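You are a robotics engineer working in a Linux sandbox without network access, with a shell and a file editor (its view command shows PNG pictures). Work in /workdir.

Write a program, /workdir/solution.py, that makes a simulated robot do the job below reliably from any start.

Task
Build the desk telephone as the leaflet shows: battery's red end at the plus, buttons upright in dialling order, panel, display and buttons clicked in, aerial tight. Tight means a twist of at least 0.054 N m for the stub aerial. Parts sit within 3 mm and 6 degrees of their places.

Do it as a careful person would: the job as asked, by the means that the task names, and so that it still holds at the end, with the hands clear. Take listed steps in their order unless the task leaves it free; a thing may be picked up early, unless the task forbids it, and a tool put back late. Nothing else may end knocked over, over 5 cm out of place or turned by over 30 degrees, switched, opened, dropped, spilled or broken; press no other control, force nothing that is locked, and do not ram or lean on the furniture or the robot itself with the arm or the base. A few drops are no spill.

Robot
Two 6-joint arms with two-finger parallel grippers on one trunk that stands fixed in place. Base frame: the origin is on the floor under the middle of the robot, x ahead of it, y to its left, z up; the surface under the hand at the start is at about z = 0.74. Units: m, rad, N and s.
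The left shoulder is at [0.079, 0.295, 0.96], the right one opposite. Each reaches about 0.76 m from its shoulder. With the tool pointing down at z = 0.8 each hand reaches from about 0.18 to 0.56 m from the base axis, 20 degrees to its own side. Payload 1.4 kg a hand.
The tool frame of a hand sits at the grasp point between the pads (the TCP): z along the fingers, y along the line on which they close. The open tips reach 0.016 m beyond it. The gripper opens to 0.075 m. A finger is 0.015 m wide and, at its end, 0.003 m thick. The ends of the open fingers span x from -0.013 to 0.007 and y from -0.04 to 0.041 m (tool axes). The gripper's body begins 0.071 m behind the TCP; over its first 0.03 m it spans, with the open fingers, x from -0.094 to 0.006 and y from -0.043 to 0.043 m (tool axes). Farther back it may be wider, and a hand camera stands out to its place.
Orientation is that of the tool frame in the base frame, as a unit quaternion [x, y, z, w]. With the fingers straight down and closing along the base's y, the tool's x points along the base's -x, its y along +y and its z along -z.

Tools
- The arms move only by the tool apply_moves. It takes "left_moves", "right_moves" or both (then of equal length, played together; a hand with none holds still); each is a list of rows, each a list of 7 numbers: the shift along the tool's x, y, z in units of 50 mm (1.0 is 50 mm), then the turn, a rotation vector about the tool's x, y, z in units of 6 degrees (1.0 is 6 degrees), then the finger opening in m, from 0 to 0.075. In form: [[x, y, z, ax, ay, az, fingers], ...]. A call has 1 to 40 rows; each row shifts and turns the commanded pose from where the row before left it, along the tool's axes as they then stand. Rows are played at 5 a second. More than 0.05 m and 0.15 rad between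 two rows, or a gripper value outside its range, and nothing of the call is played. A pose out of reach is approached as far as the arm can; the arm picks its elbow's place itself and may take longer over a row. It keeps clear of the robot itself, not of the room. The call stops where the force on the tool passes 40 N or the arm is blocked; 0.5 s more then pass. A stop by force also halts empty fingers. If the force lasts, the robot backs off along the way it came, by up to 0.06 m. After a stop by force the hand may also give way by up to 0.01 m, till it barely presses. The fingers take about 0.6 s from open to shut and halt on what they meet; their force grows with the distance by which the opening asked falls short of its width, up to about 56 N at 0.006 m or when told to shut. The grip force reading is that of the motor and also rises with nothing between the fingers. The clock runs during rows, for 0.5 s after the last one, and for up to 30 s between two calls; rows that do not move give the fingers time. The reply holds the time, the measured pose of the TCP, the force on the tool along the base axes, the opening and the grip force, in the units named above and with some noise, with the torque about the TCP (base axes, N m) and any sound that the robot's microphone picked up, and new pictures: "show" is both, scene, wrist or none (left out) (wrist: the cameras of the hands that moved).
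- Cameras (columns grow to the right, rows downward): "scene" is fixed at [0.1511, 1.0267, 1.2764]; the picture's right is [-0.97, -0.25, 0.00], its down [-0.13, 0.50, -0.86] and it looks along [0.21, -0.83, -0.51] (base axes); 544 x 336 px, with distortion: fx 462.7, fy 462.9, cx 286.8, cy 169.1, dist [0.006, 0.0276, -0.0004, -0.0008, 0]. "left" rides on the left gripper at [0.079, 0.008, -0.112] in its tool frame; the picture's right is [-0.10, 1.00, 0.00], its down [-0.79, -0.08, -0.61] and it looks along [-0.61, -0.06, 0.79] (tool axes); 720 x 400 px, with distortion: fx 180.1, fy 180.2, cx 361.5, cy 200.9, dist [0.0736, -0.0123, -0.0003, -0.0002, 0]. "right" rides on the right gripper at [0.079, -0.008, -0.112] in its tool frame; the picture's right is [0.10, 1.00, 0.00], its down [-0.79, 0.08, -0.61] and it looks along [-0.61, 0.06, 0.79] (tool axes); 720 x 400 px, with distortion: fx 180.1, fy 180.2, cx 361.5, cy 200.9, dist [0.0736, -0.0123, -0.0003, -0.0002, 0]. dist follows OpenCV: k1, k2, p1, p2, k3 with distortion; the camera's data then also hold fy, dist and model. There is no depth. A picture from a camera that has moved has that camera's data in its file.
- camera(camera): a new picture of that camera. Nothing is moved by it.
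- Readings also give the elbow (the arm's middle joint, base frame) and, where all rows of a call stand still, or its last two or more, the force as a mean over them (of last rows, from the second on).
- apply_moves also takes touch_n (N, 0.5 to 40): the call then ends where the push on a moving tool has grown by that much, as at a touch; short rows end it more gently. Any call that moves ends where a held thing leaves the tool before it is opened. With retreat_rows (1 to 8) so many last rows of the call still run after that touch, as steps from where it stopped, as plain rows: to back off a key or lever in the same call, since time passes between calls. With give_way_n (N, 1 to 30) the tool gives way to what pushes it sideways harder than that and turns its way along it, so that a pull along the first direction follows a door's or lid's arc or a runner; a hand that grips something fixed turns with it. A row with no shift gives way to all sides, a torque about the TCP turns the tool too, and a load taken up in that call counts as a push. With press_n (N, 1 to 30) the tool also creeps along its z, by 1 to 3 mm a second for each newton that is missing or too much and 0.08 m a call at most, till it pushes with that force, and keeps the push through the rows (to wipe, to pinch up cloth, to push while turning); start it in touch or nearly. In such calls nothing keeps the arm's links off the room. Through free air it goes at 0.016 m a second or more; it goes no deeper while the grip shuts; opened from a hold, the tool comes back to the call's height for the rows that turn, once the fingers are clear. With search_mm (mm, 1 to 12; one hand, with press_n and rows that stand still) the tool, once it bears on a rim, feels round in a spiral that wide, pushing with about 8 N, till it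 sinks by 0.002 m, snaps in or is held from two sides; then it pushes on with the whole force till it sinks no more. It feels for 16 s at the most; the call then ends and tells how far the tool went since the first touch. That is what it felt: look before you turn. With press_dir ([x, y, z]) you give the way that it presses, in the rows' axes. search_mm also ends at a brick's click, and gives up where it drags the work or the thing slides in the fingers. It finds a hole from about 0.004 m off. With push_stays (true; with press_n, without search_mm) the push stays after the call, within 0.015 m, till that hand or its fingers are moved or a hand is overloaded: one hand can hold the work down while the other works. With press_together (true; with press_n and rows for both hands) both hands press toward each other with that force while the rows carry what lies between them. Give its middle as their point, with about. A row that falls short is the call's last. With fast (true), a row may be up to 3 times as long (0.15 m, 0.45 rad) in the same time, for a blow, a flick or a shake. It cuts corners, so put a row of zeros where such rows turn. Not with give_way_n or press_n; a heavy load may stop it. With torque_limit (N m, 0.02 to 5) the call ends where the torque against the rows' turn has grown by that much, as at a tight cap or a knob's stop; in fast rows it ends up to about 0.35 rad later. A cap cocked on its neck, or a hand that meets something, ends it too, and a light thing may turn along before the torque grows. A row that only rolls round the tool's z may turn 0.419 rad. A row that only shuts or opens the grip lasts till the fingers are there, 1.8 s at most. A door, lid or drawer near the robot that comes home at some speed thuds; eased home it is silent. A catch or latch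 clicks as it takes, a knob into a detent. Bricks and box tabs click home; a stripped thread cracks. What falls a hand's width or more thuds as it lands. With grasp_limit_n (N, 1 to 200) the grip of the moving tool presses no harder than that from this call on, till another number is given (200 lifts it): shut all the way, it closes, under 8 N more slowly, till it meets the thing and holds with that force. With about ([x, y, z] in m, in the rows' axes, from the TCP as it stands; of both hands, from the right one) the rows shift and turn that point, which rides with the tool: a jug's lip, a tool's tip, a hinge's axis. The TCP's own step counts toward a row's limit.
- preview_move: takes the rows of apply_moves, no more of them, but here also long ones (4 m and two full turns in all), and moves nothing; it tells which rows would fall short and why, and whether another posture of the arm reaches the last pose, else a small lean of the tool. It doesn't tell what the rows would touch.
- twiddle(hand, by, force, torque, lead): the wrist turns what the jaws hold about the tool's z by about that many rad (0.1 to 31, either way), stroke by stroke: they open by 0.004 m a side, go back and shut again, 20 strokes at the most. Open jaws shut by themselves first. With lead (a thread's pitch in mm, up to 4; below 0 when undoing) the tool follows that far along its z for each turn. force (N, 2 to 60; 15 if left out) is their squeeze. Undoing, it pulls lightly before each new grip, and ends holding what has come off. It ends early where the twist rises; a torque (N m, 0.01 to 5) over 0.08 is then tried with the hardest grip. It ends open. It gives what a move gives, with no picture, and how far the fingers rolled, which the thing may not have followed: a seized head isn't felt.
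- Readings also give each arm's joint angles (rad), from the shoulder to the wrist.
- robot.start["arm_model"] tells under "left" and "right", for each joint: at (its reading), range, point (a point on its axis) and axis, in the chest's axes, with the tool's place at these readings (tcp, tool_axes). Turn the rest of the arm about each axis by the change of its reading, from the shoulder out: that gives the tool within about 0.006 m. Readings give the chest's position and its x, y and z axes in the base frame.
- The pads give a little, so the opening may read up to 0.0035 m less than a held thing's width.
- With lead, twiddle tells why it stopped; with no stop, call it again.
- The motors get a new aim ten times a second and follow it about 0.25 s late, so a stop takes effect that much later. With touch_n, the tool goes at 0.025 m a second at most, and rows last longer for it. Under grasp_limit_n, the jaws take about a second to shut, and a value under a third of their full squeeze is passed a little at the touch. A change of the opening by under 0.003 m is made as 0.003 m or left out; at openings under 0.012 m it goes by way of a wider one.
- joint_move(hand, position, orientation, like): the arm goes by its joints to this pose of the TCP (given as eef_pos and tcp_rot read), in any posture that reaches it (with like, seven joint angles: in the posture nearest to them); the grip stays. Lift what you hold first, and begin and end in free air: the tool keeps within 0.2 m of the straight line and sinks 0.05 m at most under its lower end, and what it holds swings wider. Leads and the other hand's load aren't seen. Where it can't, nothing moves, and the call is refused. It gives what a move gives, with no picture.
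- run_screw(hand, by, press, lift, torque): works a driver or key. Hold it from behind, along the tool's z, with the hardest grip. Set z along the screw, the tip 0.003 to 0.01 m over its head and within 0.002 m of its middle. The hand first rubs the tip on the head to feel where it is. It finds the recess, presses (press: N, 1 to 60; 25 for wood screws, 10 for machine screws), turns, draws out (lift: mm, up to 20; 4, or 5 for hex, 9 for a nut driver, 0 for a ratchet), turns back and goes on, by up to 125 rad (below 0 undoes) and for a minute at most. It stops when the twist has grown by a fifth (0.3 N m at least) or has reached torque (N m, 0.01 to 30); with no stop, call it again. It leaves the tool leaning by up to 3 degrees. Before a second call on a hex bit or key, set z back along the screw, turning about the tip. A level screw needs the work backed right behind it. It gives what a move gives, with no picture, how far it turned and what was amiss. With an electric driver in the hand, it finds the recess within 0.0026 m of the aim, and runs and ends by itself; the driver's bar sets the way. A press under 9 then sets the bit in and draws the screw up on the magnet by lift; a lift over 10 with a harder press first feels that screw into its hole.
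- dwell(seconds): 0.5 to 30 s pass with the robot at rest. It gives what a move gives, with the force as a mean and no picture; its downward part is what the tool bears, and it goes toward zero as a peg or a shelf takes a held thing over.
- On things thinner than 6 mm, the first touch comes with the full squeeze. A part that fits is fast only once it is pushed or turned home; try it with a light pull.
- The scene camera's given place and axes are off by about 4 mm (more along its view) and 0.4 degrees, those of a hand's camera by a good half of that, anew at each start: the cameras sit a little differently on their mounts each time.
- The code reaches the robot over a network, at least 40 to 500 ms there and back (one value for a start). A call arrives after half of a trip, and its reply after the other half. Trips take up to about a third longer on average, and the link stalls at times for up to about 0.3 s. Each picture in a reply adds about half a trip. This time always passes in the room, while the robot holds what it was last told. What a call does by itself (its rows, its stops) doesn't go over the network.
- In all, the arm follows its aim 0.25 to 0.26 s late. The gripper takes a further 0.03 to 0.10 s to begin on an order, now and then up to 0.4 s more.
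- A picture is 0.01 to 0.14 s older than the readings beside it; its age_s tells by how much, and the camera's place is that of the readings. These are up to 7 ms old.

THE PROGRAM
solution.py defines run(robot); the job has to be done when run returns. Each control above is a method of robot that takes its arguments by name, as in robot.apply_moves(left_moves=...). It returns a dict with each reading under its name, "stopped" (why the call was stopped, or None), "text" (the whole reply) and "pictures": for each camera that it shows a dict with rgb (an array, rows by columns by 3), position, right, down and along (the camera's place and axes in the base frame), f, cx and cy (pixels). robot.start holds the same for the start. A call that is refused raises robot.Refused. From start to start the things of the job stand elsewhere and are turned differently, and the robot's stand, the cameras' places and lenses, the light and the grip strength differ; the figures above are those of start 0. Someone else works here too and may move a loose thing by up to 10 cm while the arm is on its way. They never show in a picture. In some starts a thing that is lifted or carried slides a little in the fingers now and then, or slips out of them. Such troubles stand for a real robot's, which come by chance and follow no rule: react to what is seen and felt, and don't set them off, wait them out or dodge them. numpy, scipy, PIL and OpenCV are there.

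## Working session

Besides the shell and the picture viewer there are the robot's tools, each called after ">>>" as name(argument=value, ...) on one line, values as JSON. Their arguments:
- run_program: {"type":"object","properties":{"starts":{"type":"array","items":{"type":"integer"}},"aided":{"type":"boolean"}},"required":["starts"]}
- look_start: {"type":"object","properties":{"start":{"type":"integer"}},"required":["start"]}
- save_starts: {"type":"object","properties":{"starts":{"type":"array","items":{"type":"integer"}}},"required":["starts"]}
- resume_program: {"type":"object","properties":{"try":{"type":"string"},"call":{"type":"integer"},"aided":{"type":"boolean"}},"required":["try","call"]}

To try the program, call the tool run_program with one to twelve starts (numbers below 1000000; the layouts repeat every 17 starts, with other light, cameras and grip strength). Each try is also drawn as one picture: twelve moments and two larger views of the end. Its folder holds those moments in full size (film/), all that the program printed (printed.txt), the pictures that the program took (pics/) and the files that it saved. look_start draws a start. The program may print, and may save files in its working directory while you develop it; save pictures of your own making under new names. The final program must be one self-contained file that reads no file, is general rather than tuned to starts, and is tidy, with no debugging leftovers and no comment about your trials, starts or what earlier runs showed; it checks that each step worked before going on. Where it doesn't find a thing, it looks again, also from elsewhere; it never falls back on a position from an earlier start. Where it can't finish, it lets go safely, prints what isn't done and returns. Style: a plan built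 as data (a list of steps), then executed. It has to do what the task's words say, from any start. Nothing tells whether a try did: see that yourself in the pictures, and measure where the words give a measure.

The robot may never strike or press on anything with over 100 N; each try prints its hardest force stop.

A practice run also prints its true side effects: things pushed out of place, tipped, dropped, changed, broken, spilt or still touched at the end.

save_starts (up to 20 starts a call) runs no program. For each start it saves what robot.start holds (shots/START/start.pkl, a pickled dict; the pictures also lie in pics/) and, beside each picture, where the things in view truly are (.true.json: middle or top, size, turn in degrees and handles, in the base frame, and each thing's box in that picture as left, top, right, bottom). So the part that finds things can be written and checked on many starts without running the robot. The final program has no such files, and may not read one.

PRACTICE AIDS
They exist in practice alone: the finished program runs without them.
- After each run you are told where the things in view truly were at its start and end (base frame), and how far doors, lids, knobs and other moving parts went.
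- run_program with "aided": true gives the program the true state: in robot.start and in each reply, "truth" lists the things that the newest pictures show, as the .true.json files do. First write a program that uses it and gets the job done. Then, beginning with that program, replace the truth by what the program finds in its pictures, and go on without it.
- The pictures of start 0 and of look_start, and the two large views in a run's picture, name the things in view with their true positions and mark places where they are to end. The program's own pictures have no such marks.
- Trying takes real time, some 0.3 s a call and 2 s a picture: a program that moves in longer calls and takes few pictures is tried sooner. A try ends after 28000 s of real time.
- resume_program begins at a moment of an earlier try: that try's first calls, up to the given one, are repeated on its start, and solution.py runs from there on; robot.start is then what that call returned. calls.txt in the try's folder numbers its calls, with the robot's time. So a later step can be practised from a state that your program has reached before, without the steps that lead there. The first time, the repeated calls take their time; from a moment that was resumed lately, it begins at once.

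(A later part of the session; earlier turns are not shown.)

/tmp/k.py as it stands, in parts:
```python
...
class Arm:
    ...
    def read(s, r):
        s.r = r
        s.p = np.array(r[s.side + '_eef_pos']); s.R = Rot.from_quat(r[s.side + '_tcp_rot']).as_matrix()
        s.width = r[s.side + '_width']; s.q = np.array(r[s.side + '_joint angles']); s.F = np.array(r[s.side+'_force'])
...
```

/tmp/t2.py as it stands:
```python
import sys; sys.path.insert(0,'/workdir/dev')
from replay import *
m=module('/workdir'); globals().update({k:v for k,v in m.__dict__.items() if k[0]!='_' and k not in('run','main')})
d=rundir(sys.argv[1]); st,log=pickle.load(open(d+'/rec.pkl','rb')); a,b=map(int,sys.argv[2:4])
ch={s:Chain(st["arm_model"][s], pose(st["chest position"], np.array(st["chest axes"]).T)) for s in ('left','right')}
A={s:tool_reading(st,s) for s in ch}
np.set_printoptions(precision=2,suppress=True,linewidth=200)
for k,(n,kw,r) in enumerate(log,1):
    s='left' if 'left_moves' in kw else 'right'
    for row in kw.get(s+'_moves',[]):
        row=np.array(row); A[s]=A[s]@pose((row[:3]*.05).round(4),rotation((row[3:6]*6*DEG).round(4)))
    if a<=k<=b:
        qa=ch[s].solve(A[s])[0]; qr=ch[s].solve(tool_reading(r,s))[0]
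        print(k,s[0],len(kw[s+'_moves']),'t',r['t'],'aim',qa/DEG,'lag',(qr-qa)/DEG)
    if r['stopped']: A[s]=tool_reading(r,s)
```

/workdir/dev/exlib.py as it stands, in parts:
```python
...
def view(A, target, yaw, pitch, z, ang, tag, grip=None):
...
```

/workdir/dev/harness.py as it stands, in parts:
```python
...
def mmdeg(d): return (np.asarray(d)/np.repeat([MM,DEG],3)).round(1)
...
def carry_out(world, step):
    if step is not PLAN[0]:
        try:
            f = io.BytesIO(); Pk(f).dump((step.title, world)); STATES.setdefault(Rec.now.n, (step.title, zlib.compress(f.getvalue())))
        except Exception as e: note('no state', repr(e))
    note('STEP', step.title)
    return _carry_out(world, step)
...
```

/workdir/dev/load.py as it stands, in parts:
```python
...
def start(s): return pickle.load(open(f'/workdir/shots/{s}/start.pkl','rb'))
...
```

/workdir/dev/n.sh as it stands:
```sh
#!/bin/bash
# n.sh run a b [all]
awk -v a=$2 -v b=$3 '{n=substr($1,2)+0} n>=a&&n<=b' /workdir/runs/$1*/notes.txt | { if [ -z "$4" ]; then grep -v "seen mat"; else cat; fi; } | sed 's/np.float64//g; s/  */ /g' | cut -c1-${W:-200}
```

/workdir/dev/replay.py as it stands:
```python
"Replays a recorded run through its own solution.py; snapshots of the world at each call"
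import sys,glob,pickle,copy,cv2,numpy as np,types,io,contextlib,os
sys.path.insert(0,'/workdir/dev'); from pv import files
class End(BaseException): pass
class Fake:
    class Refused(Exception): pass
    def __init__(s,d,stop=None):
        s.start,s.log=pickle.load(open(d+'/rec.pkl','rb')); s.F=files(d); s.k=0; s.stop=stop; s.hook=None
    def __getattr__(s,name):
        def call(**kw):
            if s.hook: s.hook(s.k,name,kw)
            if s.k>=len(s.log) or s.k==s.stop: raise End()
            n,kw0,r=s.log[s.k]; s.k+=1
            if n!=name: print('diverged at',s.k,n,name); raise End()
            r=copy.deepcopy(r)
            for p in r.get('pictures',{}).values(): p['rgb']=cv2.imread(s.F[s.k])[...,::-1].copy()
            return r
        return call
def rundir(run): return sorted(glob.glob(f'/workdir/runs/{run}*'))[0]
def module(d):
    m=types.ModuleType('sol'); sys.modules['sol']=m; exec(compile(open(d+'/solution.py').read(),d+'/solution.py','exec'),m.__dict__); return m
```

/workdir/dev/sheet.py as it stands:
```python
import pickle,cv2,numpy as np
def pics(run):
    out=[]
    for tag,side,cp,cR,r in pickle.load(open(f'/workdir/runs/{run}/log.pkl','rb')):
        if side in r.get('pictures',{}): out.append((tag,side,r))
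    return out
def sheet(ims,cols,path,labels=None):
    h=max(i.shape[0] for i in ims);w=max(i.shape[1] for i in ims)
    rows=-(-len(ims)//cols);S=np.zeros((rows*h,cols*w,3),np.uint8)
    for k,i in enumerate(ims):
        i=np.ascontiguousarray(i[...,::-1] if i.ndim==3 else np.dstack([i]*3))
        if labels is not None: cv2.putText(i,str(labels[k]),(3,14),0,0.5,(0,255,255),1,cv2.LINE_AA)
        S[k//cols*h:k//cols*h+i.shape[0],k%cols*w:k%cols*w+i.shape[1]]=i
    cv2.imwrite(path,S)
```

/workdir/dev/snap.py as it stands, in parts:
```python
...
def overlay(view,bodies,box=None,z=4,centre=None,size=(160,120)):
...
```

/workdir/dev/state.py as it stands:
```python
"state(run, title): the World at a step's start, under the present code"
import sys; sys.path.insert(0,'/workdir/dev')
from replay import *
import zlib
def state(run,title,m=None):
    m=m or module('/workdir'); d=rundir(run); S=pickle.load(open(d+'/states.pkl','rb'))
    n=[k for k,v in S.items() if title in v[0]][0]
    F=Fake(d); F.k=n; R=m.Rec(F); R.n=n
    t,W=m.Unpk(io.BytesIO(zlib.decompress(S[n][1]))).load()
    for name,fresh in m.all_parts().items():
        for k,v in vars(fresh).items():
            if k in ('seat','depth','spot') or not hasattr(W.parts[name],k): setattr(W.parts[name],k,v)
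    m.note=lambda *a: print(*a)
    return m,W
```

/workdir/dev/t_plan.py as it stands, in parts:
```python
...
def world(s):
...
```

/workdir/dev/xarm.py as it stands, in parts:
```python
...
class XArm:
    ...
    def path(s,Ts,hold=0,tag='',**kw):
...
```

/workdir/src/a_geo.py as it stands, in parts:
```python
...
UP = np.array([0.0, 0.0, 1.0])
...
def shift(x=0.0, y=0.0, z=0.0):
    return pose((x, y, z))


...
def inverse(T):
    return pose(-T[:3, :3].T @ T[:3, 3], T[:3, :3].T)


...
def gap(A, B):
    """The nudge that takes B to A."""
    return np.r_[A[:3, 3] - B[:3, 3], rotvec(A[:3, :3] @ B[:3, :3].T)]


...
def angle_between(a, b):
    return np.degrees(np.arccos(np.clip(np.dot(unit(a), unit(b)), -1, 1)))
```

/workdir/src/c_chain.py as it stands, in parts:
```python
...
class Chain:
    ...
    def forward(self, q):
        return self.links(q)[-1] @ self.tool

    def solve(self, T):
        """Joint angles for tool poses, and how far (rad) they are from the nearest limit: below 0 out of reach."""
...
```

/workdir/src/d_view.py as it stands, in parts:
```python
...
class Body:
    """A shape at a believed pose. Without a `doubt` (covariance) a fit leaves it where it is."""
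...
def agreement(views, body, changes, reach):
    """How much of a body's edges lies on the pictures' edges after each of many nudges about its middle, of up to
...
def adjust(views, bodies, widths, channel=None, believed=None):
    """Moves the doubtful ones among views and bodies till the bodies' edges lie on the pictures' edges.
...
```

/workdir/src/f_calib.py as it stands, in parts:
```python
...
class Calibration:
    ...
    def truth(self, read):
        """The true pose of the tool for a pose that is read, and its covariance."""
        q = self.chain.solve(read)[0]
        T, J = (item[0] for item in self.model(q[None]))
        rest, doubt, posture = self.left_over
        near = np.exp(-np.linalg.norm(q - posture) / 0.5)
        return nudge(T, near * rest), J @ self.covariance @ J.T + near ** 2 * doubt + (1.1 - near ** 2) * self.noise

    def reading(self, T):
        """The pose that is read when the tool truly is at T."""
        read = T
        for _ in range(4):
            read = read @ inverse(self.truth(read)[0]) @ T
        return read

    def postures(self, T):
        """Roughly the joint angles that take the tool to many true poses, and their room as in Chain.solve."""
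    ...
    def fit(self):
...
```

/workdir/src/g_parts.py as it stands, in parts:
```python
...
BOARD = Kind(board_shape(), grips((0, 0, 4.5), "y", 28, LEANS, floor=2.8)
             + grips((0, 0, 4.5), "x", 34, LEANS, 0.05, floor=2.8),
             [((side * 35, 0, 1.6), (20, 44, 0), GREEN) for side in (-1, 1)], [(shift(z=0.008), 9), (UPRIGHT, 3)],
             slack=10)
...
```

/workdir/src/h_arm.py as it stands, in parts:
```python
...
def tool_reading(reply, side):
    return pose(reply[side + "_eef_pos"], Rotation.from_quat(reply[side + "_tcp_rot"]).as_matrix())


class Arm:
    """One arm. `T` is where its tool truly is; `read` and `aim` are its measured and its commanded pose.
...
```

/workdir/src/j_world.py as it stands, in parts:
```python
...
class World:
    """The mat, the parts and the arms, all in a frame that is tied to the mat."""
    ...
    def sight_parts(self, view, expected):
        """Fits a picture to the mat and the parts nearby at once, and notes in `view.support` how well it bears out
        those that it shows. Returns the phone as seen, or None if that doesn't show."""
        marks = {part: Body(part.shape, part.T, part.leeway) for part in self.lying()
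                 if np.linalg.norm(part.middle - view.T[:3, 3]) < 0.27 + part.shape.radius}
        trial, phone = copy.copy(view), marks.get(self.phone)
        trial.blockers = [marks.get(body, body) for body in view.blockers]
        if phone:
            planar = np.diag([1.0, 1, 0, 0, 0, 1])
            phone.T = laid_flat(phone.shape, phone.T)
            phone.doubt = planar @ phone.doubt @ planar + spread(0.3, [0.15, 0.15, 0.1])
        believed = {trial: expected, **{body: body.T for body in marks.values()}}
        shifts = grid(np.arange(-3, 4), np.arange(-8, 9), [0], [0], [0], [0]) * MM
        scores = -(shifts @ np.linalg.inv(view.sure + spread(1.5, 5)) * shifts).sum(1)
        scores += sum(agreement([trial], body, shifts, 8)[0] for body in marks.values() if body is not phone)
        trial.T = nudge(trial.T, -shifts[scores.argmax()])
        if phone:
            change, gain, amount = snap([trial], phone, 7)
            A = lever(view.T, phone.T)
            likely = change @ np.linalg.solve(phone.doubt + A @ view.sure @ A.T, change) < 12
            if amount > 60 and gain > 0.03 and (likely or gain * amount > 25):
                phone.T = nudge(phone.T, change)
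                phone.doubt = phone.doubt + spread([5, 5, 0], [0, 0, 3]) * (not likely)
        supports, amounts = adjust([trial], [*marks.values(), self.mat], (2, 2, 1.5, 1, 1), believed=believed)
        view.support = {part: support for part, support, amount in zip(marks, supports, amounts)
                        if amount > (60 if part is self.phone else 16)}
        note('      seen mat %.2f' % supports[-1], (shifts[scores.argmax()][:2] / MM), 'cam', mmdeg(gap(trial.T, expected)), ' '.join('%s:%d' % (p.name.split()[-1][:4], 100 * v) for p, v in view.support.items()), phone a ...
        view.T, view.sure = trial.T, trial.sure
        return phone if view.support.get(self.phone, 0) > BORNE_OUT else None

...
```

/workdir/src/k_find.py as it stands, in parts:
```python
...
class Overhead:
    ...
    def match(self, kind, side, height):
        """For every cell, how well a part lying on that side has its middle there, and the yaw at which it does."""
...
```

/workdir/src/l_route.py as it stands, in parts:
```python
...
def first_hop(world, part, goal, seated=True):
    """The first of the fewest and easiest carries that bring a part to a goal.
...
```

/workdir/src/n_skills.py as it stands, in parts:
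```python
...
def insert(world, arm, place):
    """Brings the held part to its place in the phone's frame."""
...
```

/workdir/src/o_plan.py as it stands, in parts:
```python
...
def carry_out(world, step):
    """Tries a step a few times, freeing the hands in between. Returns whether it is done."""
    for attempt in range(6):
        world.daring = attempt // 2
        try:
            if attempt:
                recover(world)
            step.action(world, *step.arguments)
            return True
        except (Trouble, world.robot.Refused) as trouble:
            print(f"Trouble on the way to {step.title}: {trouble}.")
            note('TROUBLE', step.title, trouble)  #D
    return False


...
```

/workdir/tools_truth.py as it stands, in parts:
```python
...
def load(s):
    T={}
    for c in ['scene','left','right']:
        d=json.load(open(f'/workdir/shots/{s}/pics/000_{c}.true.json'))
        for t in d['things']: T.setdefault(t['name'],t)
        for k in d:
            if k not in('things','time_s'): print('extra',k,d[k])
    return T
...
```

```bash
cd /workdir; export OMP_NUM_THREADS=1 OPENBLAS_NUM_THREADS=1; W=200 dev/n.sh 035_start122 136 168 all | head -40; W=200 dev/n.sh 035_start126 268 330 all | grep -v "sway\|press" | head -70
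```

```text
#139 seen mat 0.29 [0. 0.] cam [ 0.2 0.7 0.5 0. -0.1 0.1] base:65 pane:56 hand:63 [0. 0.1 0. ]
#139 grip [-0.7 -0.6 -0.4 0.1 -0.2 -0.3] w 2.8 sup 0.56 [-0. -0.2 0.2 0.1 0.2 -0.2] sz 0.37
#142 seen mat 0.32 [0. 0.] cam [ 1. 0.5 -1.2 0.1 0. 0.1] base:76 [-0.1 -0. -0.1]
#142 held 0.43 -> 0.58 [ 0.1 -0.3 0.4 0.7 -0. -0.2] 0.56
#142 sight off [-2. 3.3 16. 0.4 1.4 0.6] push -2.44
#144 seen mat 0.31 [0. 3.] cam [ 0.1 -0.6 -0.8 -0.1 0. 0.2] base:75 [ 0.1 -0.2 -0. ]
#144 held 0.55 -> 0.55 [-0. 0. 0.1 0.2 -0. -0. ] 0.01
#144 sight off [ 0. -2.7 11.5 -0.3 0.2 0.1] push -1.14
#148 settled in 4 [-0. -0.1 -0.1 -0.5 -0. -0.2]
#149 kin [-0.5 1. 0.6 -0.3 0.2 -0. ] 
#150 press 1.5 [-3.04, 2.32, 8.67] [408.9 60. 798.7] 
#151 seen mat 0.31 [0. 0.] cam [-1. -1.4 1.6 -0.1 -0.2 -0. ] base:76 7:60 0:42 [0.3 0. 0. ]
#151 held 0.39 -> 0.58 [ 0.1 -0.2 0.5 1.4 0.3 -0.2] 1.01
#151 sight off [-1.6 -0.9 1.7 -0. 1.5 -0.3] push 8.4
#152 press 4.0 [-3.24, 2.26, 14.88] [408.3 59.7 797.8] 
#153 press 7.0 [-2.36, 1.28, 19.68] [408.5 60.4 797. ] 
#154 press 8.5 [-1.68, 1.2, 22.59] [408.6 60.5 796.6] 
#155 press 10.0 [-2.05, 2.08, 26.91] [408. 60.1 796.6] 
#159 seen mat 0.32 [ 0. -1.] cam [-0.8 -1.2 -0. 0.2 -0.3 -0.1] base:71 pane:34 0:38 [ 0.2 0.1 -0.1]
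#159 done panel 0.34 [-1.4 -1.3 0.5 0. 1.7 0.7] 2.2 []
#161 seen mat 0.58 [-1. -1.] cam [ 0.6 1.3 0.5 -0.1 0.1 0.4] pane:35 1:62 4:66 5:56 7:55 *:61 0:32 [ 0.3 -0.9 -0. ]
#161 done panel 0.30 [ 2.7 -1.6 0.1 -0.3 0.7 1.1] 3.5 []
#163 seen mat 0.43 [ 3. -1.] cam [-0.4 -0.4 0.2 -0.1 -0. 0.2] base:45 pane:28 0:43 [ 0. -1.5 0.1]
#163 done panel 0.28 [-0.6 -0.2 1. 0. 2.4 0.2] 1.8 []
#163 TROUBLE fit the panel the panel has not stayed in its seat
#167 seen mat 0.50 [-2. 0.] cam [ 1.1 0.1 -1. -0.1 0.1 -0.1] base:67 pane:34 0:45 [ 0.6 -0.2 -0.2]
#167 check panel 0.53 [-6.84 -0.31 0.59]
#167 hop panel 0.08 None [0 0]
#268 seen mat 0.60 [ 0. -1.] cam [ 0.8 0.8 -0.9 0.2 0.2 0.2] base:60 call:74 4:91 *:68 #:65 [ 0.1 0.1 -0. ]
#268 done button call 0.74 [ 0.1 -0.2 0.5 -2.1 -1.5 0.9] 0.7 ['snap']
#268 STEP fit button 1
#268 hop button 1 0.30 None [24. 18.]
#271 seen mat 0.55 [0. 0.] cam [ 0.4 0.6 0.3 0.3 0.2 -0. ] base:54 1:90 2:67 4:70 5:73 8:85 0:73 [0.1 0.8 0. ]
#271 take button 1 right lean 2 sup 0.89 [ 0.3 -0.6 0. 0.4 -3.4 -0.4]
#277 seen mat 0.59 [0. 0.] cam [-0.5 -0.2 0. 0. 0. -0.1] base:52 1:86 2:64 4:60 5:71 *:68 0:76 [-0.1 0.2 -0. ]
#277 grip [-0.4 -0.2 -0.1 0.1 0.1 -0. ] w 18.8 sup 0.71 [ 0.1 -0. 0.1 0. -0.2 -0. ] sz 0.47
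#280 seen mat 0.62 [0. 1.] cam [-0.5 -0. -0.7 -0.1 -0. 0.2] base:55 #:77 [ 0.2 0. -0. ]
#280 held 0.68 -> 0.68 [ 0. -0. -0.1 0. -0. -0. ] 0.00
#280 sight off [-1.5 -1.9 21.8 -0.6 -0. 0.6] push 0.23
#282 seen mat 0.61 [0. 0.] cam [-0.4 0.3 0.8 -0. -0.1 0.1] base:56 #:80 [ 0. -0. -0.]
#282 held 0.67 -> 0.67 [ 0.2 -0. -0.2 0. 0.4 -0. ] -0.00
#282 sight off [ 0.4 0.2 15.4 0. -0.4 0.3] push 0.86
#288 settled in 6 [ 0.2 0. -0. -0.1 -0.2 0.2]
#289 kin [-0.1 -0.1 2.4 -0. -0.3 0.1] 
#294 seen mat 0.62 [0. 1.] cam [ 1.2 -1.6 -1.1 0.1 0. -0.3] base:55 1:94 #:78 [-0.1 0.1 0. ]
#294 done button 1 0.92 [ 0.1 -0. 1.7 -3.1 -3.8 0.4] 2.0 ['snap']
#294 STEP fit button 2
#294 hop button 2 2.52 15 [22. 12.]
#296 seen mat 0.38 [ 1. -2.] cam [ 0.2 1.8 0.8 -0.2 -0.1 -0.1] base:53 aeri:71 2:64 3:57 4:83 5:69 6:56 7:55 8:80 9:70 *:67 0:49 #:94 [-0.1 0.6 -0. ]
#296 take button 2 right lean 40 sup 0.65 [-0.4 -0.4 0.4 0.5 -0.9 -0.3]
#300 seen mat 0.41 [2. 1.] cam [ 0.1 -0.3 0.2 0.1 0.3 -0.2] base:56 aeri:74 2:58 3:59 4:77 5:70 7:59 8:57 9:66 *:82 0:43 #:77 [ 6.6 11.9 -1. ]
#300 grip [-0.3 -0.2 0.1 0.1 0.1 0. ] w 18.8 sup 0.57 [-1.2 -0.1 0.6 0. 0.3 -0. ] sz 0.51
#303 seen mat 0.72 [0. 0.] cam [ 0.5 -0.1 -0.4 0.1 0.2 -0.1] base:27 4:89 5:83 8:58 9:58 0:63 #:79 [ 3.4 -3.3 0.8]
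#303 held 0.72 -> 0.82 [-1.2 0. 1.8 0. -0.8 -0. ] 0.03
#305 put z 0.2 3.02 tilt 20
#308 seen mat 0.75 [0. 0.] cam [ 0.4 0.2 -0.4 -0.1 0.2 0. ] base:31 2:95 4:88 5:82 8:60 9:63 *:66 #:78 [ 0.3 -6.2 0.8]
#308 lies 0.90 [-1.8 1.2 0.1 -0. 0.2 0.3]
#310 seen mat 0.62 [0. 0.] cam [-0.3 0.1 -0.4 -0.1 -0.2 0.1] base:28 2:85 4:91 5:74 6:56 9:62 0:88 [ 1.2 -5. 0.7]
#310 check base 0.23 [ 1.36 -5.06 0.39]
#312 seen mat 0.70 [0. 0.] cam [ 0.3 -0.6 1. -0.1 0.1 -0.3] 2:75 0:55 None
#314 seen mat 0.72 [0. 1.] cam [-1.5 -0.1 -0.7 -0.1 -0.1 0.2] 2:80 6:61 0:56 None
#316 seen mat 0.46 [0. 0.] cam [ 0.5 -0.7 0.2 0.1 -0.2 -0.2] 2:93 4:91 5:78 *:84 None
#316 base 0.50/0.37 0.14/0.14 0.13/0.13 0.13/0.18
#316 hop button 2 0.02 None [30. 30.]
#318 seen mat 0.54 [0. 0.] cam [ 0.1 0.4 0.1 -0.1 0. 0.1] base:59 2:86 5:65 8:52 #:52 [-0. 1. -0.1]
#318 take button 2 right lean 1 sup 0.86 [-0.1 0.1 -0. -1.1 -2. -0.3]
#323 seen mat 0.56 [0. 1.] cam [ 1.1 -0. 0.1 0. 0.1 -0.2] base:58 2:73 4:58 8:63 #:52 [-0. 0.2 -0. ]
#323 grip [ 0.8 0.9 -0.3 -0. -0.1 0.1] w 18.8 sup 0.63 [ 0.8 -0.1 -0. 0. -0.1 0. ] sz 0.36
#326 seen mat 0.69 [ 0. -2.] cam [-0.8 -0.2 0.9 -0.1 -0.1 -0.2] base:59 4:67 5:72 8:58 #:65 [ 0.1 -0.1 -0. ]
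#326 held 0.74 -> 0.89 [-0.6 -0. -0.3 -0. -2.2 0. ] 0.09
#326 sight off [ 0.3 -2.4 24.9 -0.5 -0.4 -0.6] push 0.27
#328 seen mat 0.67 [ 0. -1.] cam [ 0.5 -0.1 0.2 0. -0.1 -0. ] base:60 4:65 5:69 8:60 #:61 [-0.1 0.1 0. ]
#328 held 0.74 -> 0.91 [-0.5 -0. -0.5 -0. -2. 0. ] 0.10
#328 sight off [ 1.8 0.2 13.8 -0.3 -0.4 -0.3] push 1.35
```

```bash
cd /workdir; export OMP_NUM_THREADS=1 OPENBLAS_NUM_THREADS=1; cat > dev/t_ph.py <<'E'
"t_ph.py RUN 'step' calls...: the phone before (red) and after (yellow) those looks"
import sys; sys.path.insert(0,'/workdir/dev')
from state import *
from snap import overlay
run,title=sys.argv[1:3]; calls=list(map(int,sys.argv[3:]))
m,W=state(run,title,module(rundir(run))); m.note=lambda *a:None
ims=[]; ol=m.World.locate; os_=m.snap
def sn(v,b,r):
    out=os_(v,b,r)
    if W.robot.n in calls: print('snap',m.mmdeg(out[0]),out[1:],m.agreement(v,b,np.zeros((1,6)),7))
    return out
m.snap=sn
def loc(self,*a,**k):
    T=self.phone.T; v=ol(self,*a,**k)
    if W.robot.n in calls:
        B=[m.Body(self.phone.shape,t) for t in (T,self.phone.T)]; v2=copy.copy(v); v2.blockers=[b for b in v.blockers if b is not self.phone]
        print(W.robot.n,np.linalg.norm(v.T[:3,3]-B[0].middle),[m.adjust([v2],[b],(1,)) for b in B])
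        ims.append(np.vstack([overlay(v2,b,z=4,centre=B[0].middle,size=(220,120)) for b in ([],B)]))
    if W.robot.n>=max(calls): raise End()
    return v
m.World.locate=loc
try: m.carry_out(W,[s for s in m.PLAN if title in s.title][0])
except End: pass
cv2.imwrite('/tmp/a.png',np.hstack(ims)[...,::-1])
E
python dev/t_ph.py 035_start126 'button 2' 296 300
```

```text
snap [0. 2. 0. 0. 0. 0.] (np.float64(0.030896624845371718), np.float64(626.0480859357064)) (array([356.47]), np.float64(626.0480859357064))
296 0.3193625491583791 [(array([0.53]), array([624.95])), (array([0.54]), array([619.39]))]
snap [0. 0. 0. 0. 0. 0.] (np.float64(0.0), np.float64(46.906484006606995)) (array([30.34]), np.float64(46.906484006606995))
snap [ 7.   7.   0.   0.   0.  -0.9] (np.float64(0.1639601151367715), np.float64(446.7333258030699)) (array([144.2]), np.float64(446.7333258030699))
300 0.3170715815078482 [(array([0.48]), array([438.79])), (array([0.56]), array([441.07]))]
```

View /tmp/a.png

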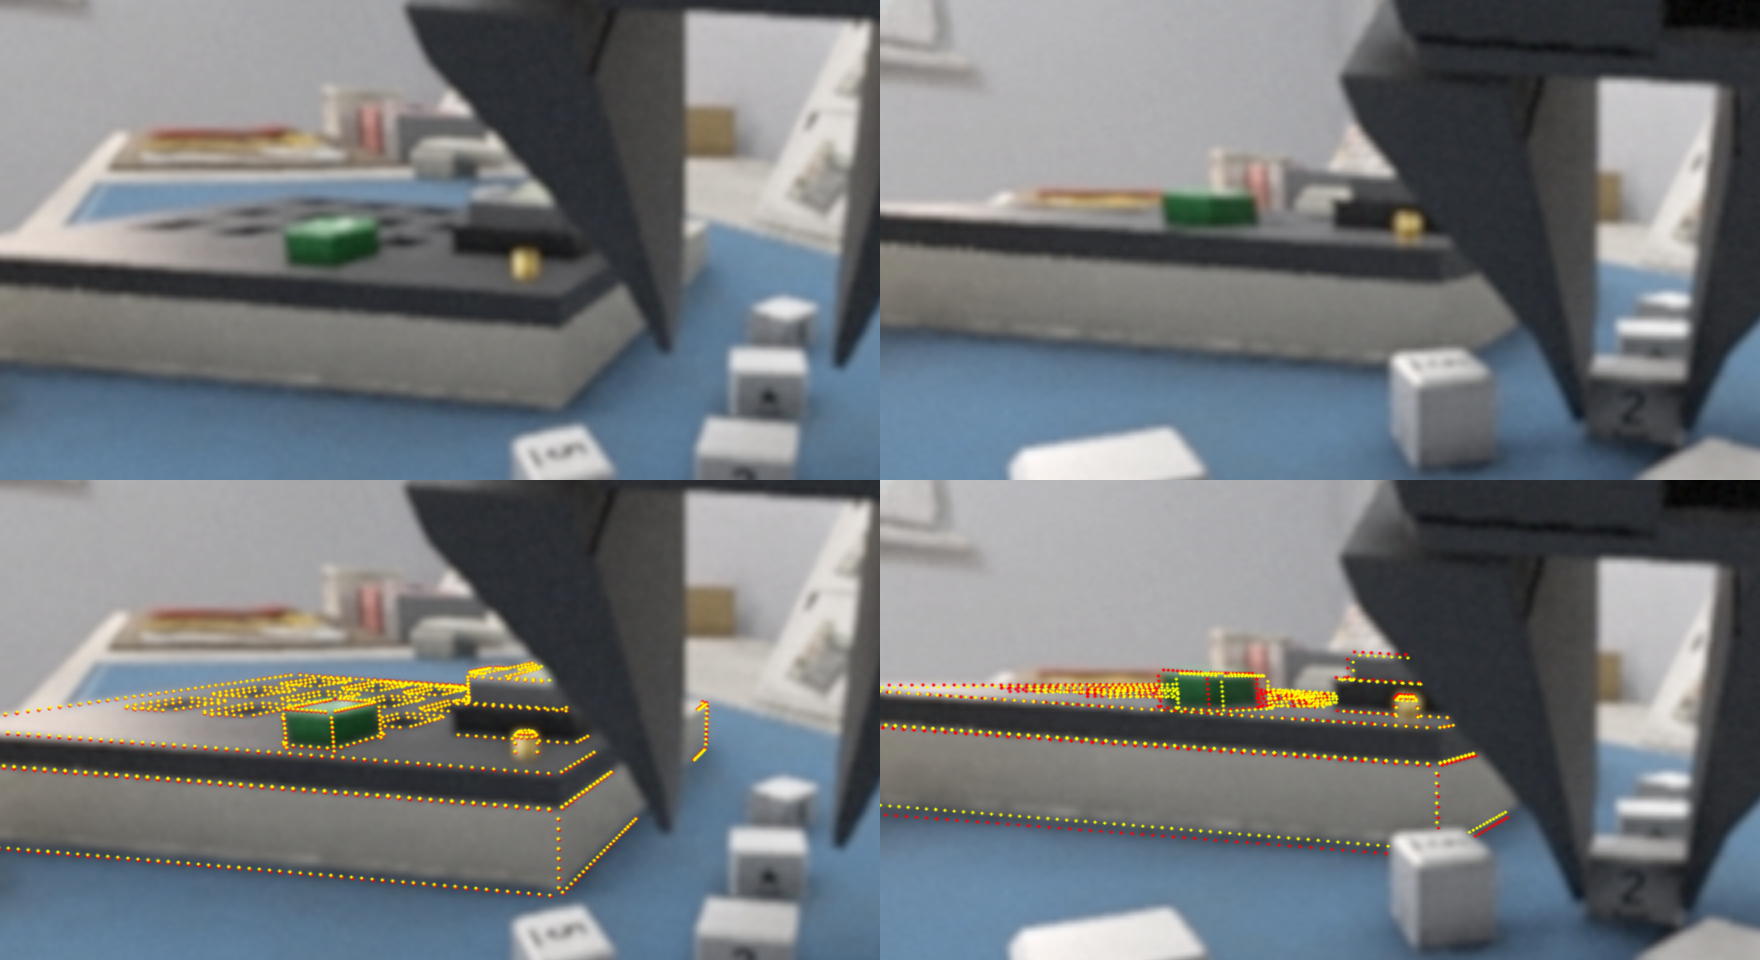

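```bash
cd /workdir; export OMP_NUM_THREADS=1 OPENBLAS_NUM_THREADS=1; python - <<'E'
def sub(f,a,b,n=1):
    s=open('src/'+f).read(); assert s.count(a)==n,(f,a,s.count(a)); open('src/'+f,'w').write(s.replace(a,b))
sub('j_world.py','''                 if np.linalg.norm(part.middle - view.T[:3, 3]) < 0.27 + part.shape.radius}
''','''                 if np.linalg.norm(part.middle - view.T[:3, 3]) < 0.27 + part.shape.radius
                 and (part is not self.phone or angle_between(view.T[:3, 3] - part.middle, UP) < 78)}
''')
sub('o_plan.py','''    for attempt in range(6):
        world.daring = attempt // 2''','''    for attempt in range(9):
        world.daring = attempt // 3''')
E
grep -n TROUBLE runs/035_start128/notes.txt | cut -c1-90; W=170 dev/n.sh 035_start128 85 108 | grep -v "sway\|press"| head -20;  W=170 dev/n.sh 035_start128 160 200 | grep -v "sway\|press"| head -20; grep -h "SHORT" runs/035*/notes.txt | grep -v torque | cut -c1-200; grep -c MEND runs/035*/notes.txt
```

```text
119:#94 TROUBLE fit the board the right arm can't reach there
180:#172 TROUBLE fit the display the right arm can't reach there
#87 held 0.45 -> 0.52 [-0.4 0.4 -1.3 0. -1.7 0.1] 0.09
#87 sight off [ 1.3 -0.4 -0.7 -0.1 0.1 0.3] push 7.66
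#91 done battery 0.71 [ 1. 0.6 -1.6 1.2 2.3 -0.3] 2.2 []
#91 STEP fit the board
#91 hop board 0.94 None [0 0]
#94 take board right lean 20 sup 0.76 [-0.3 0.2 -0.3 -0. -0. 0.1]
#94 TROUBLE fit the board the right arm can't reach there
#98 check board 0.72 [ 0.1 -0.32 0.27]
#98 hop board 1.91 21 [0 0]
#100 take board right lean 19 sup 0.73 [-0.4 -0.1 0.2 0.2 -0.5 -0.2]
#106 grip [ 0.1 -0.3 1. 0.1 -0.4 -0.1] w 32.6 sup 0.70 [-1. -0. 0. -0.1 -0.1 -0. ] sz 0.51
#164 done panel 0.51 [-0. 0.2 -0.8 0.1 -0.2 -0.1] 0.8 ['snap']
#164 STEP fit the display
#167 take display right lean 17 sup 0.69 [-4. 1.3 0.1 -0. 0.1 -4.6]
#172 turn 35 69.37886724334084 0.0314 0.032
#172 TROUBLE fit the display the right arm can't reach there
#180 display 0.54/0.71 0.13/0.23 0.12/0.19 0.11/0.11
#180 hop display 0.69 None [0 0]
#182 take display right lean 12 sup 0.78 [ 0. -0.2 0.1 -0.1 0.1 -0. ]
#186 grip [-0.7 0.3 -0.9 -0. -0.1 0.4] w 30.9 sup 0.75 [ 0. -0.1 -0.7 -0.1 -0.2 0.1] sz 0.54
#189 held 0.81 -> 0.88 [ 0.7 0. 1.2 -0.1 1.9 -0. ] 0.09
#189 sight off [-3.6 -0.9 21.7 0.2 1.2 0. ] push -1.51
#191 held 0.81 -> 0.89 [ 0.7 0. 1.2 -0.1 2.1 -0. ] 0.10
#191 sight off [ 1.6 1. 19.3 0.6 -0.4 -0.1] push 1.32
#193 settled in 2 [-0.2 -0.3 -0.3 0.3 -0.4 -0. ]
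#194 kin [ 1.3 -1.5 7.3 -0.1 -1. -0.2] 
#1017    SHORT [  4.   -2.1 -10.7  -1.    1.1  -2.7] 
#622    SHORT [  6.9   0.5 -16.4  -0.9  -3.3   2.1] stops so far: 1, the hardest at 41 N | stopped in row 3 (right hand): the force on the tool passed its limit at 41 N (the readings are from after th
#626    SHORT [ 1.4 -2.6 -5.6 -0.6 -0.1 -1.2] stops so far: 2, the hardest at 54 N | stopped in row 3 (right hand): the force on the tool passed its limit at 54 N (the readings are from after the stop
#57    SHORT [-1.2  0.4 -2.9  0.2  0.9  0.2] stopped in row 4 (left hand): the held thing left the tool; the commanded pose is now the measured one
#642    SHORT [ 0.9 -0.6  2.3  0.1 -0.8 -0.3] stopped in row 18 (right hand): the held thing left the tool; the commanded pose is now the measured one
runs/035_start122/notes.txt:0
runs/035_start124/notes.txt:1
runs/035_start126/notes.txt:0
runs/035_start127/notes.txt:0
runs/035_start128/notes.txt:0
runs/035_start129/notes.txt:1
```

```bash
cd /workdir; export OMP_NUM_THREADS=1 OPENBLAS_NUM_THREADS=1; python /tmp/t2.py 035_start128 91 95;  python /tmp/t2.py 035_start128 169 173; python - <<'E'
import sys; sys.path.insert(0,'/workdir/dev')
from state import *
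m,W=state('035_start128','board',module(rundir('035_start128')))
a=W.arms['right']; print(a.chain.low/m.DEG,a.chain.high/m.DEG,a.chain.range/m.DEG)
m.note=lambda *a:None
hop=m.first_hop(W,W.parts['board'],W.phone.T@W.parts['board'].seat); T=hop.start@m.BOARD.tools[hop.grip]
for z in (0,.01,.02,.03):
    t=m.shift(z=z)@T; q,r=a.calibration.postures(t[None]); q2,r2=a.chain.solve(a.calibration.reading(t)); print(z,q/m.DEG,r,q2/m.DEG,r2)
E
```

```text
91 l 1 t 201.7 aim [27.98 50.4  73.16 54.44 87.83 15.48] lag [-0.11  0.6  -0.37  0.06 -0.24  0.02]
92 l 15 t 205.9 aim [-38.46   1.61  97.8   79.77  89.76  -6.81] lag [ 0.1   0.55 -0.53  0.14 -0.27  0.73]
93 r 18 t 210.2 aim [ 1.64 74.35 31.93 70.14 68.03 94.37] lag [ 0.03 -0.48  0.13 -1.15  0.51 -0.08]
94 r 1 t 211.0 aim [ 1.64 74.35 31.93 70.14 68.03 94.37] lag [ 0.03  0.73 -1.91  1.01  0.44 -0.18]
95 r 3 t 212.8 aim [ 1.64 74.35 31.93 70.14 68.03 94.37] lag [ 0.05  0.46 -0.2   0.45  0.49 -0.08]
169 r 3 t 343.0 aim [  -1.02   72.88   41.51   63.68  107.2  -104.23] lag [-0.18  0.03 -0.65  1.08 -0.42 -0.64]
170 r 8 t 345.2 aim [  -0.9    73.49   40.35   64.27  107.2  -104.11] lag [-0.1  -0.37  0.74 -0.12 -0.36 -0.43]
171 r 8 t 347.4 aim [  -0.96   73.71   39.63   64.76  107.21 -104.17] lag [-0.07 -0.47  0.5   0.16 -0.46 -0.41]
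172 r 5 t 349.4 aim [  -0.96   73.71   39.63   64.76  107.21 -104.17] lag [-0.11 -0.32  0.24  0.02 -0.39 -0.25]
173 r 3 t 350.8 aim [  -0.96   73.71   39.63   64.76  107.21 -104.17] lag [-0.1  -0.39  1.26 -0.44 -0.34 -0.24]
[-148.    -88.      2.35  -88.      2.   -115.68] [172.59 117.3  175.    85.71 176.36 118.  ] [[-148.  -88.    2.  -88.    2. -118.]
 [ 173.  118.  175.   88.  178.  118.]]
0 [[ 1.65 75.77 36.04 64.53 68.11 94.5 ]] [0.04] [ 1.65 76.11 35.22 65.09 68.01 94.37] 0.03728557410970765
0.01 [[ 1.65 75.01 35.3  66.03 68.11 94.51]] [0.04] [ 1.65 75.37 34.43 66.62 68.02 94.37] 0.03035392187448785
0.02 [[ 1.64 74.37 34.31 67.66 68.12 94.52]] [0.03] [ 1.64 74.78 33.35 68.29 68.02 94.37] 0.020961892146711958
0.03 [[ 1.64 73.89 33.   69.45 68.12 94.52]] [0.02] [ 1.64 74.34 31.95 70.13 68.03 94.37] 0.008693695890614195
```

```bash
cd /workdir; export OMP_NUM_THREADS=1 OPENBLAS_NUM_THREADS=1; W=200 dev/n.sh 035_start128 94 94 all; python - <<'E'
import sys; sys.path.insert(0,'/workdir/dev')
from state import *
m,W=state('035_start128','board',module(rundir('035_start128'))); m.note=lambda *a:None
def st(a,T,*x,**k):
    read=T
    for i in range(5):
        q,r=a.chain.solve(read); print(i,read[:3,3],q/m.DEG,r); read=read@m.inverse(a.calibration.truth(read)[0])@T
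    print(a.calibration.postures(T[None]), m.mmdeg(a.calibration.left_over[0]))
    read=T
    for i in range(5):
        q,r=a.chain.solve(read); print(i,read[:3,3],q/m.DEG,r); read=a.chain.forward(q)@m.inverse(a.calibration.truth(read)[0])@T
    raise End()
m.Arm.step=st
try: m.fit(W,'board')
except End: pass
E
```

```text
#94 seen mat 0.29 [ 2. -6.] cam [-8.9 -3.2 1.1 0.6 -1.1 0. ] boar:76 1:77 3:74 call:67 5:50 6:54 7:72 8:81 9:81 0:54 [0. 0. 0.]
#94 take board right lean 20 sup 0.76 [-0.3 0.2 -0.3 -0. -0. 0.1]
#94 TROUBLE fit the board the right arm can't reach there
0 [ 0.59 -0.18  0.78] [ 2.35 81.88 21.88 75.4  69.99 92.23] -0.07916377435526205
1 [ 0.61 -0.18  0.79] [ 1.9  85.6  13.76 77.7  68.51 94.63] -0.15033060252269123
2 [ 0.61 -0.18  0.79] [ 1.92 85.59 13.76 77.74 68.41 94.56] -0.15659274426864664
3 [ 0.61 -0.18  0.79] [ 1.92 85.59 13.76 77.74 68.41 94.56] -0.16284020927512363
4 [ 0.61 -0.18  0.79] [ 1.92 85.59 13.76 77.74 68.41 94.56] -0.16908928990092872
(array([[0.03, 1.44, 0.36, 1.29, 1.19, 1.65]]), array([-0.09])) [-0.8 -0.3 -0.3  0.2 -0.2  0.1]
0 [ 0.59 -0.18  0.78] [ 2.35 81.88 21.88 75.4  69.99 92.23] -0.07916377435526205
1 [ 0.61 -0.18  0.79] [ 1.9  85.6  13.76 77.7  68.51 94.63] -0.15033342568481042
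2 [ 0.61 -0.18  0.79] [ 1.91 85.59 13.76 77.74 68.41 94.55] -0.15627168712382286
3 [ 0.61 -0.18  0.79] [ 1.91 85.59 13.76 77.74 68.41 94.55] -0.15624745388197833
4 [ 0.61 -0.18  0.79] [ 1.91 85.59 13.76 77.74 68.41 94.55] -0.1562394037019251
```

```bash
cd /workdir; export OMP_NUM_THREADS=1 OPENBLAS_NUM_THREADS=1; python - <<'E'
import sys; sys.path.insert(0,'/workdir/dev')
from replay import *
import re
m=module('/workdir'); R=[]
for d in sorted(glob.glob('/workdir/runs/03[45]*')):
    st,log=pickle.load(open(d+'/rec.pkl','rb')); cam={}
    for l in open(d+'/notes.txt'):
        g=re.match(r'#(\d+) +seen mat.*?cam \[(.*?)\]',l)
        if g and int(g.group(1))>31: cam[int(g.group(1))]=np.array(g.group(2).split(),float)
    for n,c in cam.items():
        _,kw,r=log[n-1]; s='left' if 'left_moves' in kw else 'right'; r0=log[n-2][2]
        g=m.mmdeg(m.gap(m.tool_reading(r,s),m.tool_reading(r0,s))); dq=np.abs(np.array(r[s+'_joint angles'])-r0[s+'_joint angles']).max()/m.DEG
        R.append((np.linalg.norm(g[:3]),np.linalg.norm(g[3:]),dq,np.linalg.norm(c[:3]),np.linalg.norm(c[3:]),r['pictures'][s].get('age_s',0),int(d[-3:]),n,r[s+'_joint angles'][3]))
R=np.array(R); np.set_printoptions(precision=2,suppress=True,linewidth=200)
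for lo,hi in ((0,.3),(.3,.6),(.6,1),(1,1.5),(1.5,2),(2,3),(3,5),(5,99)):
    k=(R[:,2]>=lo)&(R[:,2]<hi); print('dq',lo,hi,k.sum(),np.percentile(R[k,3],[50,90,99]) if k.any() else '',np.percentile(R[k,4],[50,90,99]) if k.any() else '')
print(R[np.argsort(-R[:,3])[:22]])
E
```

```text
dq 0 0.3 2036 [0.99 1.85 3.  ] [0.17 0.33 0.47]
dq 0.3 0.6 243 [0.71 1.74 3.63] [0.14 0.24 0.42]
dq 0.6 1 212 [1.21 1.92 2.41] [0.17 0.32 0.4 ]
dq 1 1.5 181 [1.12 1.88 2.5 ] [0.2  0.32 0.37]
dq 1.5 2 21 [1.03 2.05 2.37] [0.2  0.32 0.42]
dq 2 3 12 [1.5  3.69 8.89] [0.28 0.52 1.17]
dq 3 5 0  
dq 5 99 0  
[[   4.      1.3     2.12    9.52    1.25    0.03  128.     94.      0.53]
 [   0.      0.      0.      5.61    0.5     0.03  124.    677.      2.11]
 [   1.73    0.32    0.4     4.62    0.3     0.07  122.   1034.      0.52]
 [   1.6     0.1     0.4     4.13    0.32    0.08  122.    102.      1.52]
 [   0.14    0.17    0.06    3.94    0.59    0.03  115.    324.      2.6 ]
 [   0.14    0.1     0.      3.93    0.3     0.05  120.    269.      1.89]
 [   0.22    0.      0.11    3.91    0.14    0.08  127.    519.      1.  ]
 [   0.1     0.14    0.      3.9     0.36    0.03  124.    213.      1.61]
 [   1.98    0.52    0.34    3.84    0.1     0.1   122.   1014.      0.61]
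 [   0.1     0.      0.      3.83    0.14    0.08  122.     56.      1.81]
 [   0.59    0.1     0.11    3.77    0.5     0.04  126.    236.      1.96]
 [   0.1     0.      0.      3.74    0.14    0.04  128.    229.      1.61]
 [   9.14    2.36    2.35    3.74    0.      0.05  118.    399.      0.51]
 [   0.      0.      0.      3.71    0.22    0.05  126.    444.      2.14]
 [   0.      0.      0.11    3.71    0.24    0.04  128.    272.      2.69]
 [   0.41    0.1     0.11    3.67    0.33    0.07  122.    222.      2.2 ]
 [   0.22    0.1     0.11    3.55    0.22    0.02  129.     72.      2.25]
 [   0.      0.      0.11    3.41    0.37    0.02  129.    917.      1.09]
 [   1.21    0.22    0.34    3.34    0.24    0.04  116.    124.      0.61]
 [   0.14    0.      0.11    3.25    0.28    0.03  128.    116.      2.  ]
 [   0.2     0.14    0.06    3.24    0.37    0.04  116.    189.      1.67]
 [   9.39    2.13    2.46    3.19    0.24    0.04  116.    158.      0.42]]
```

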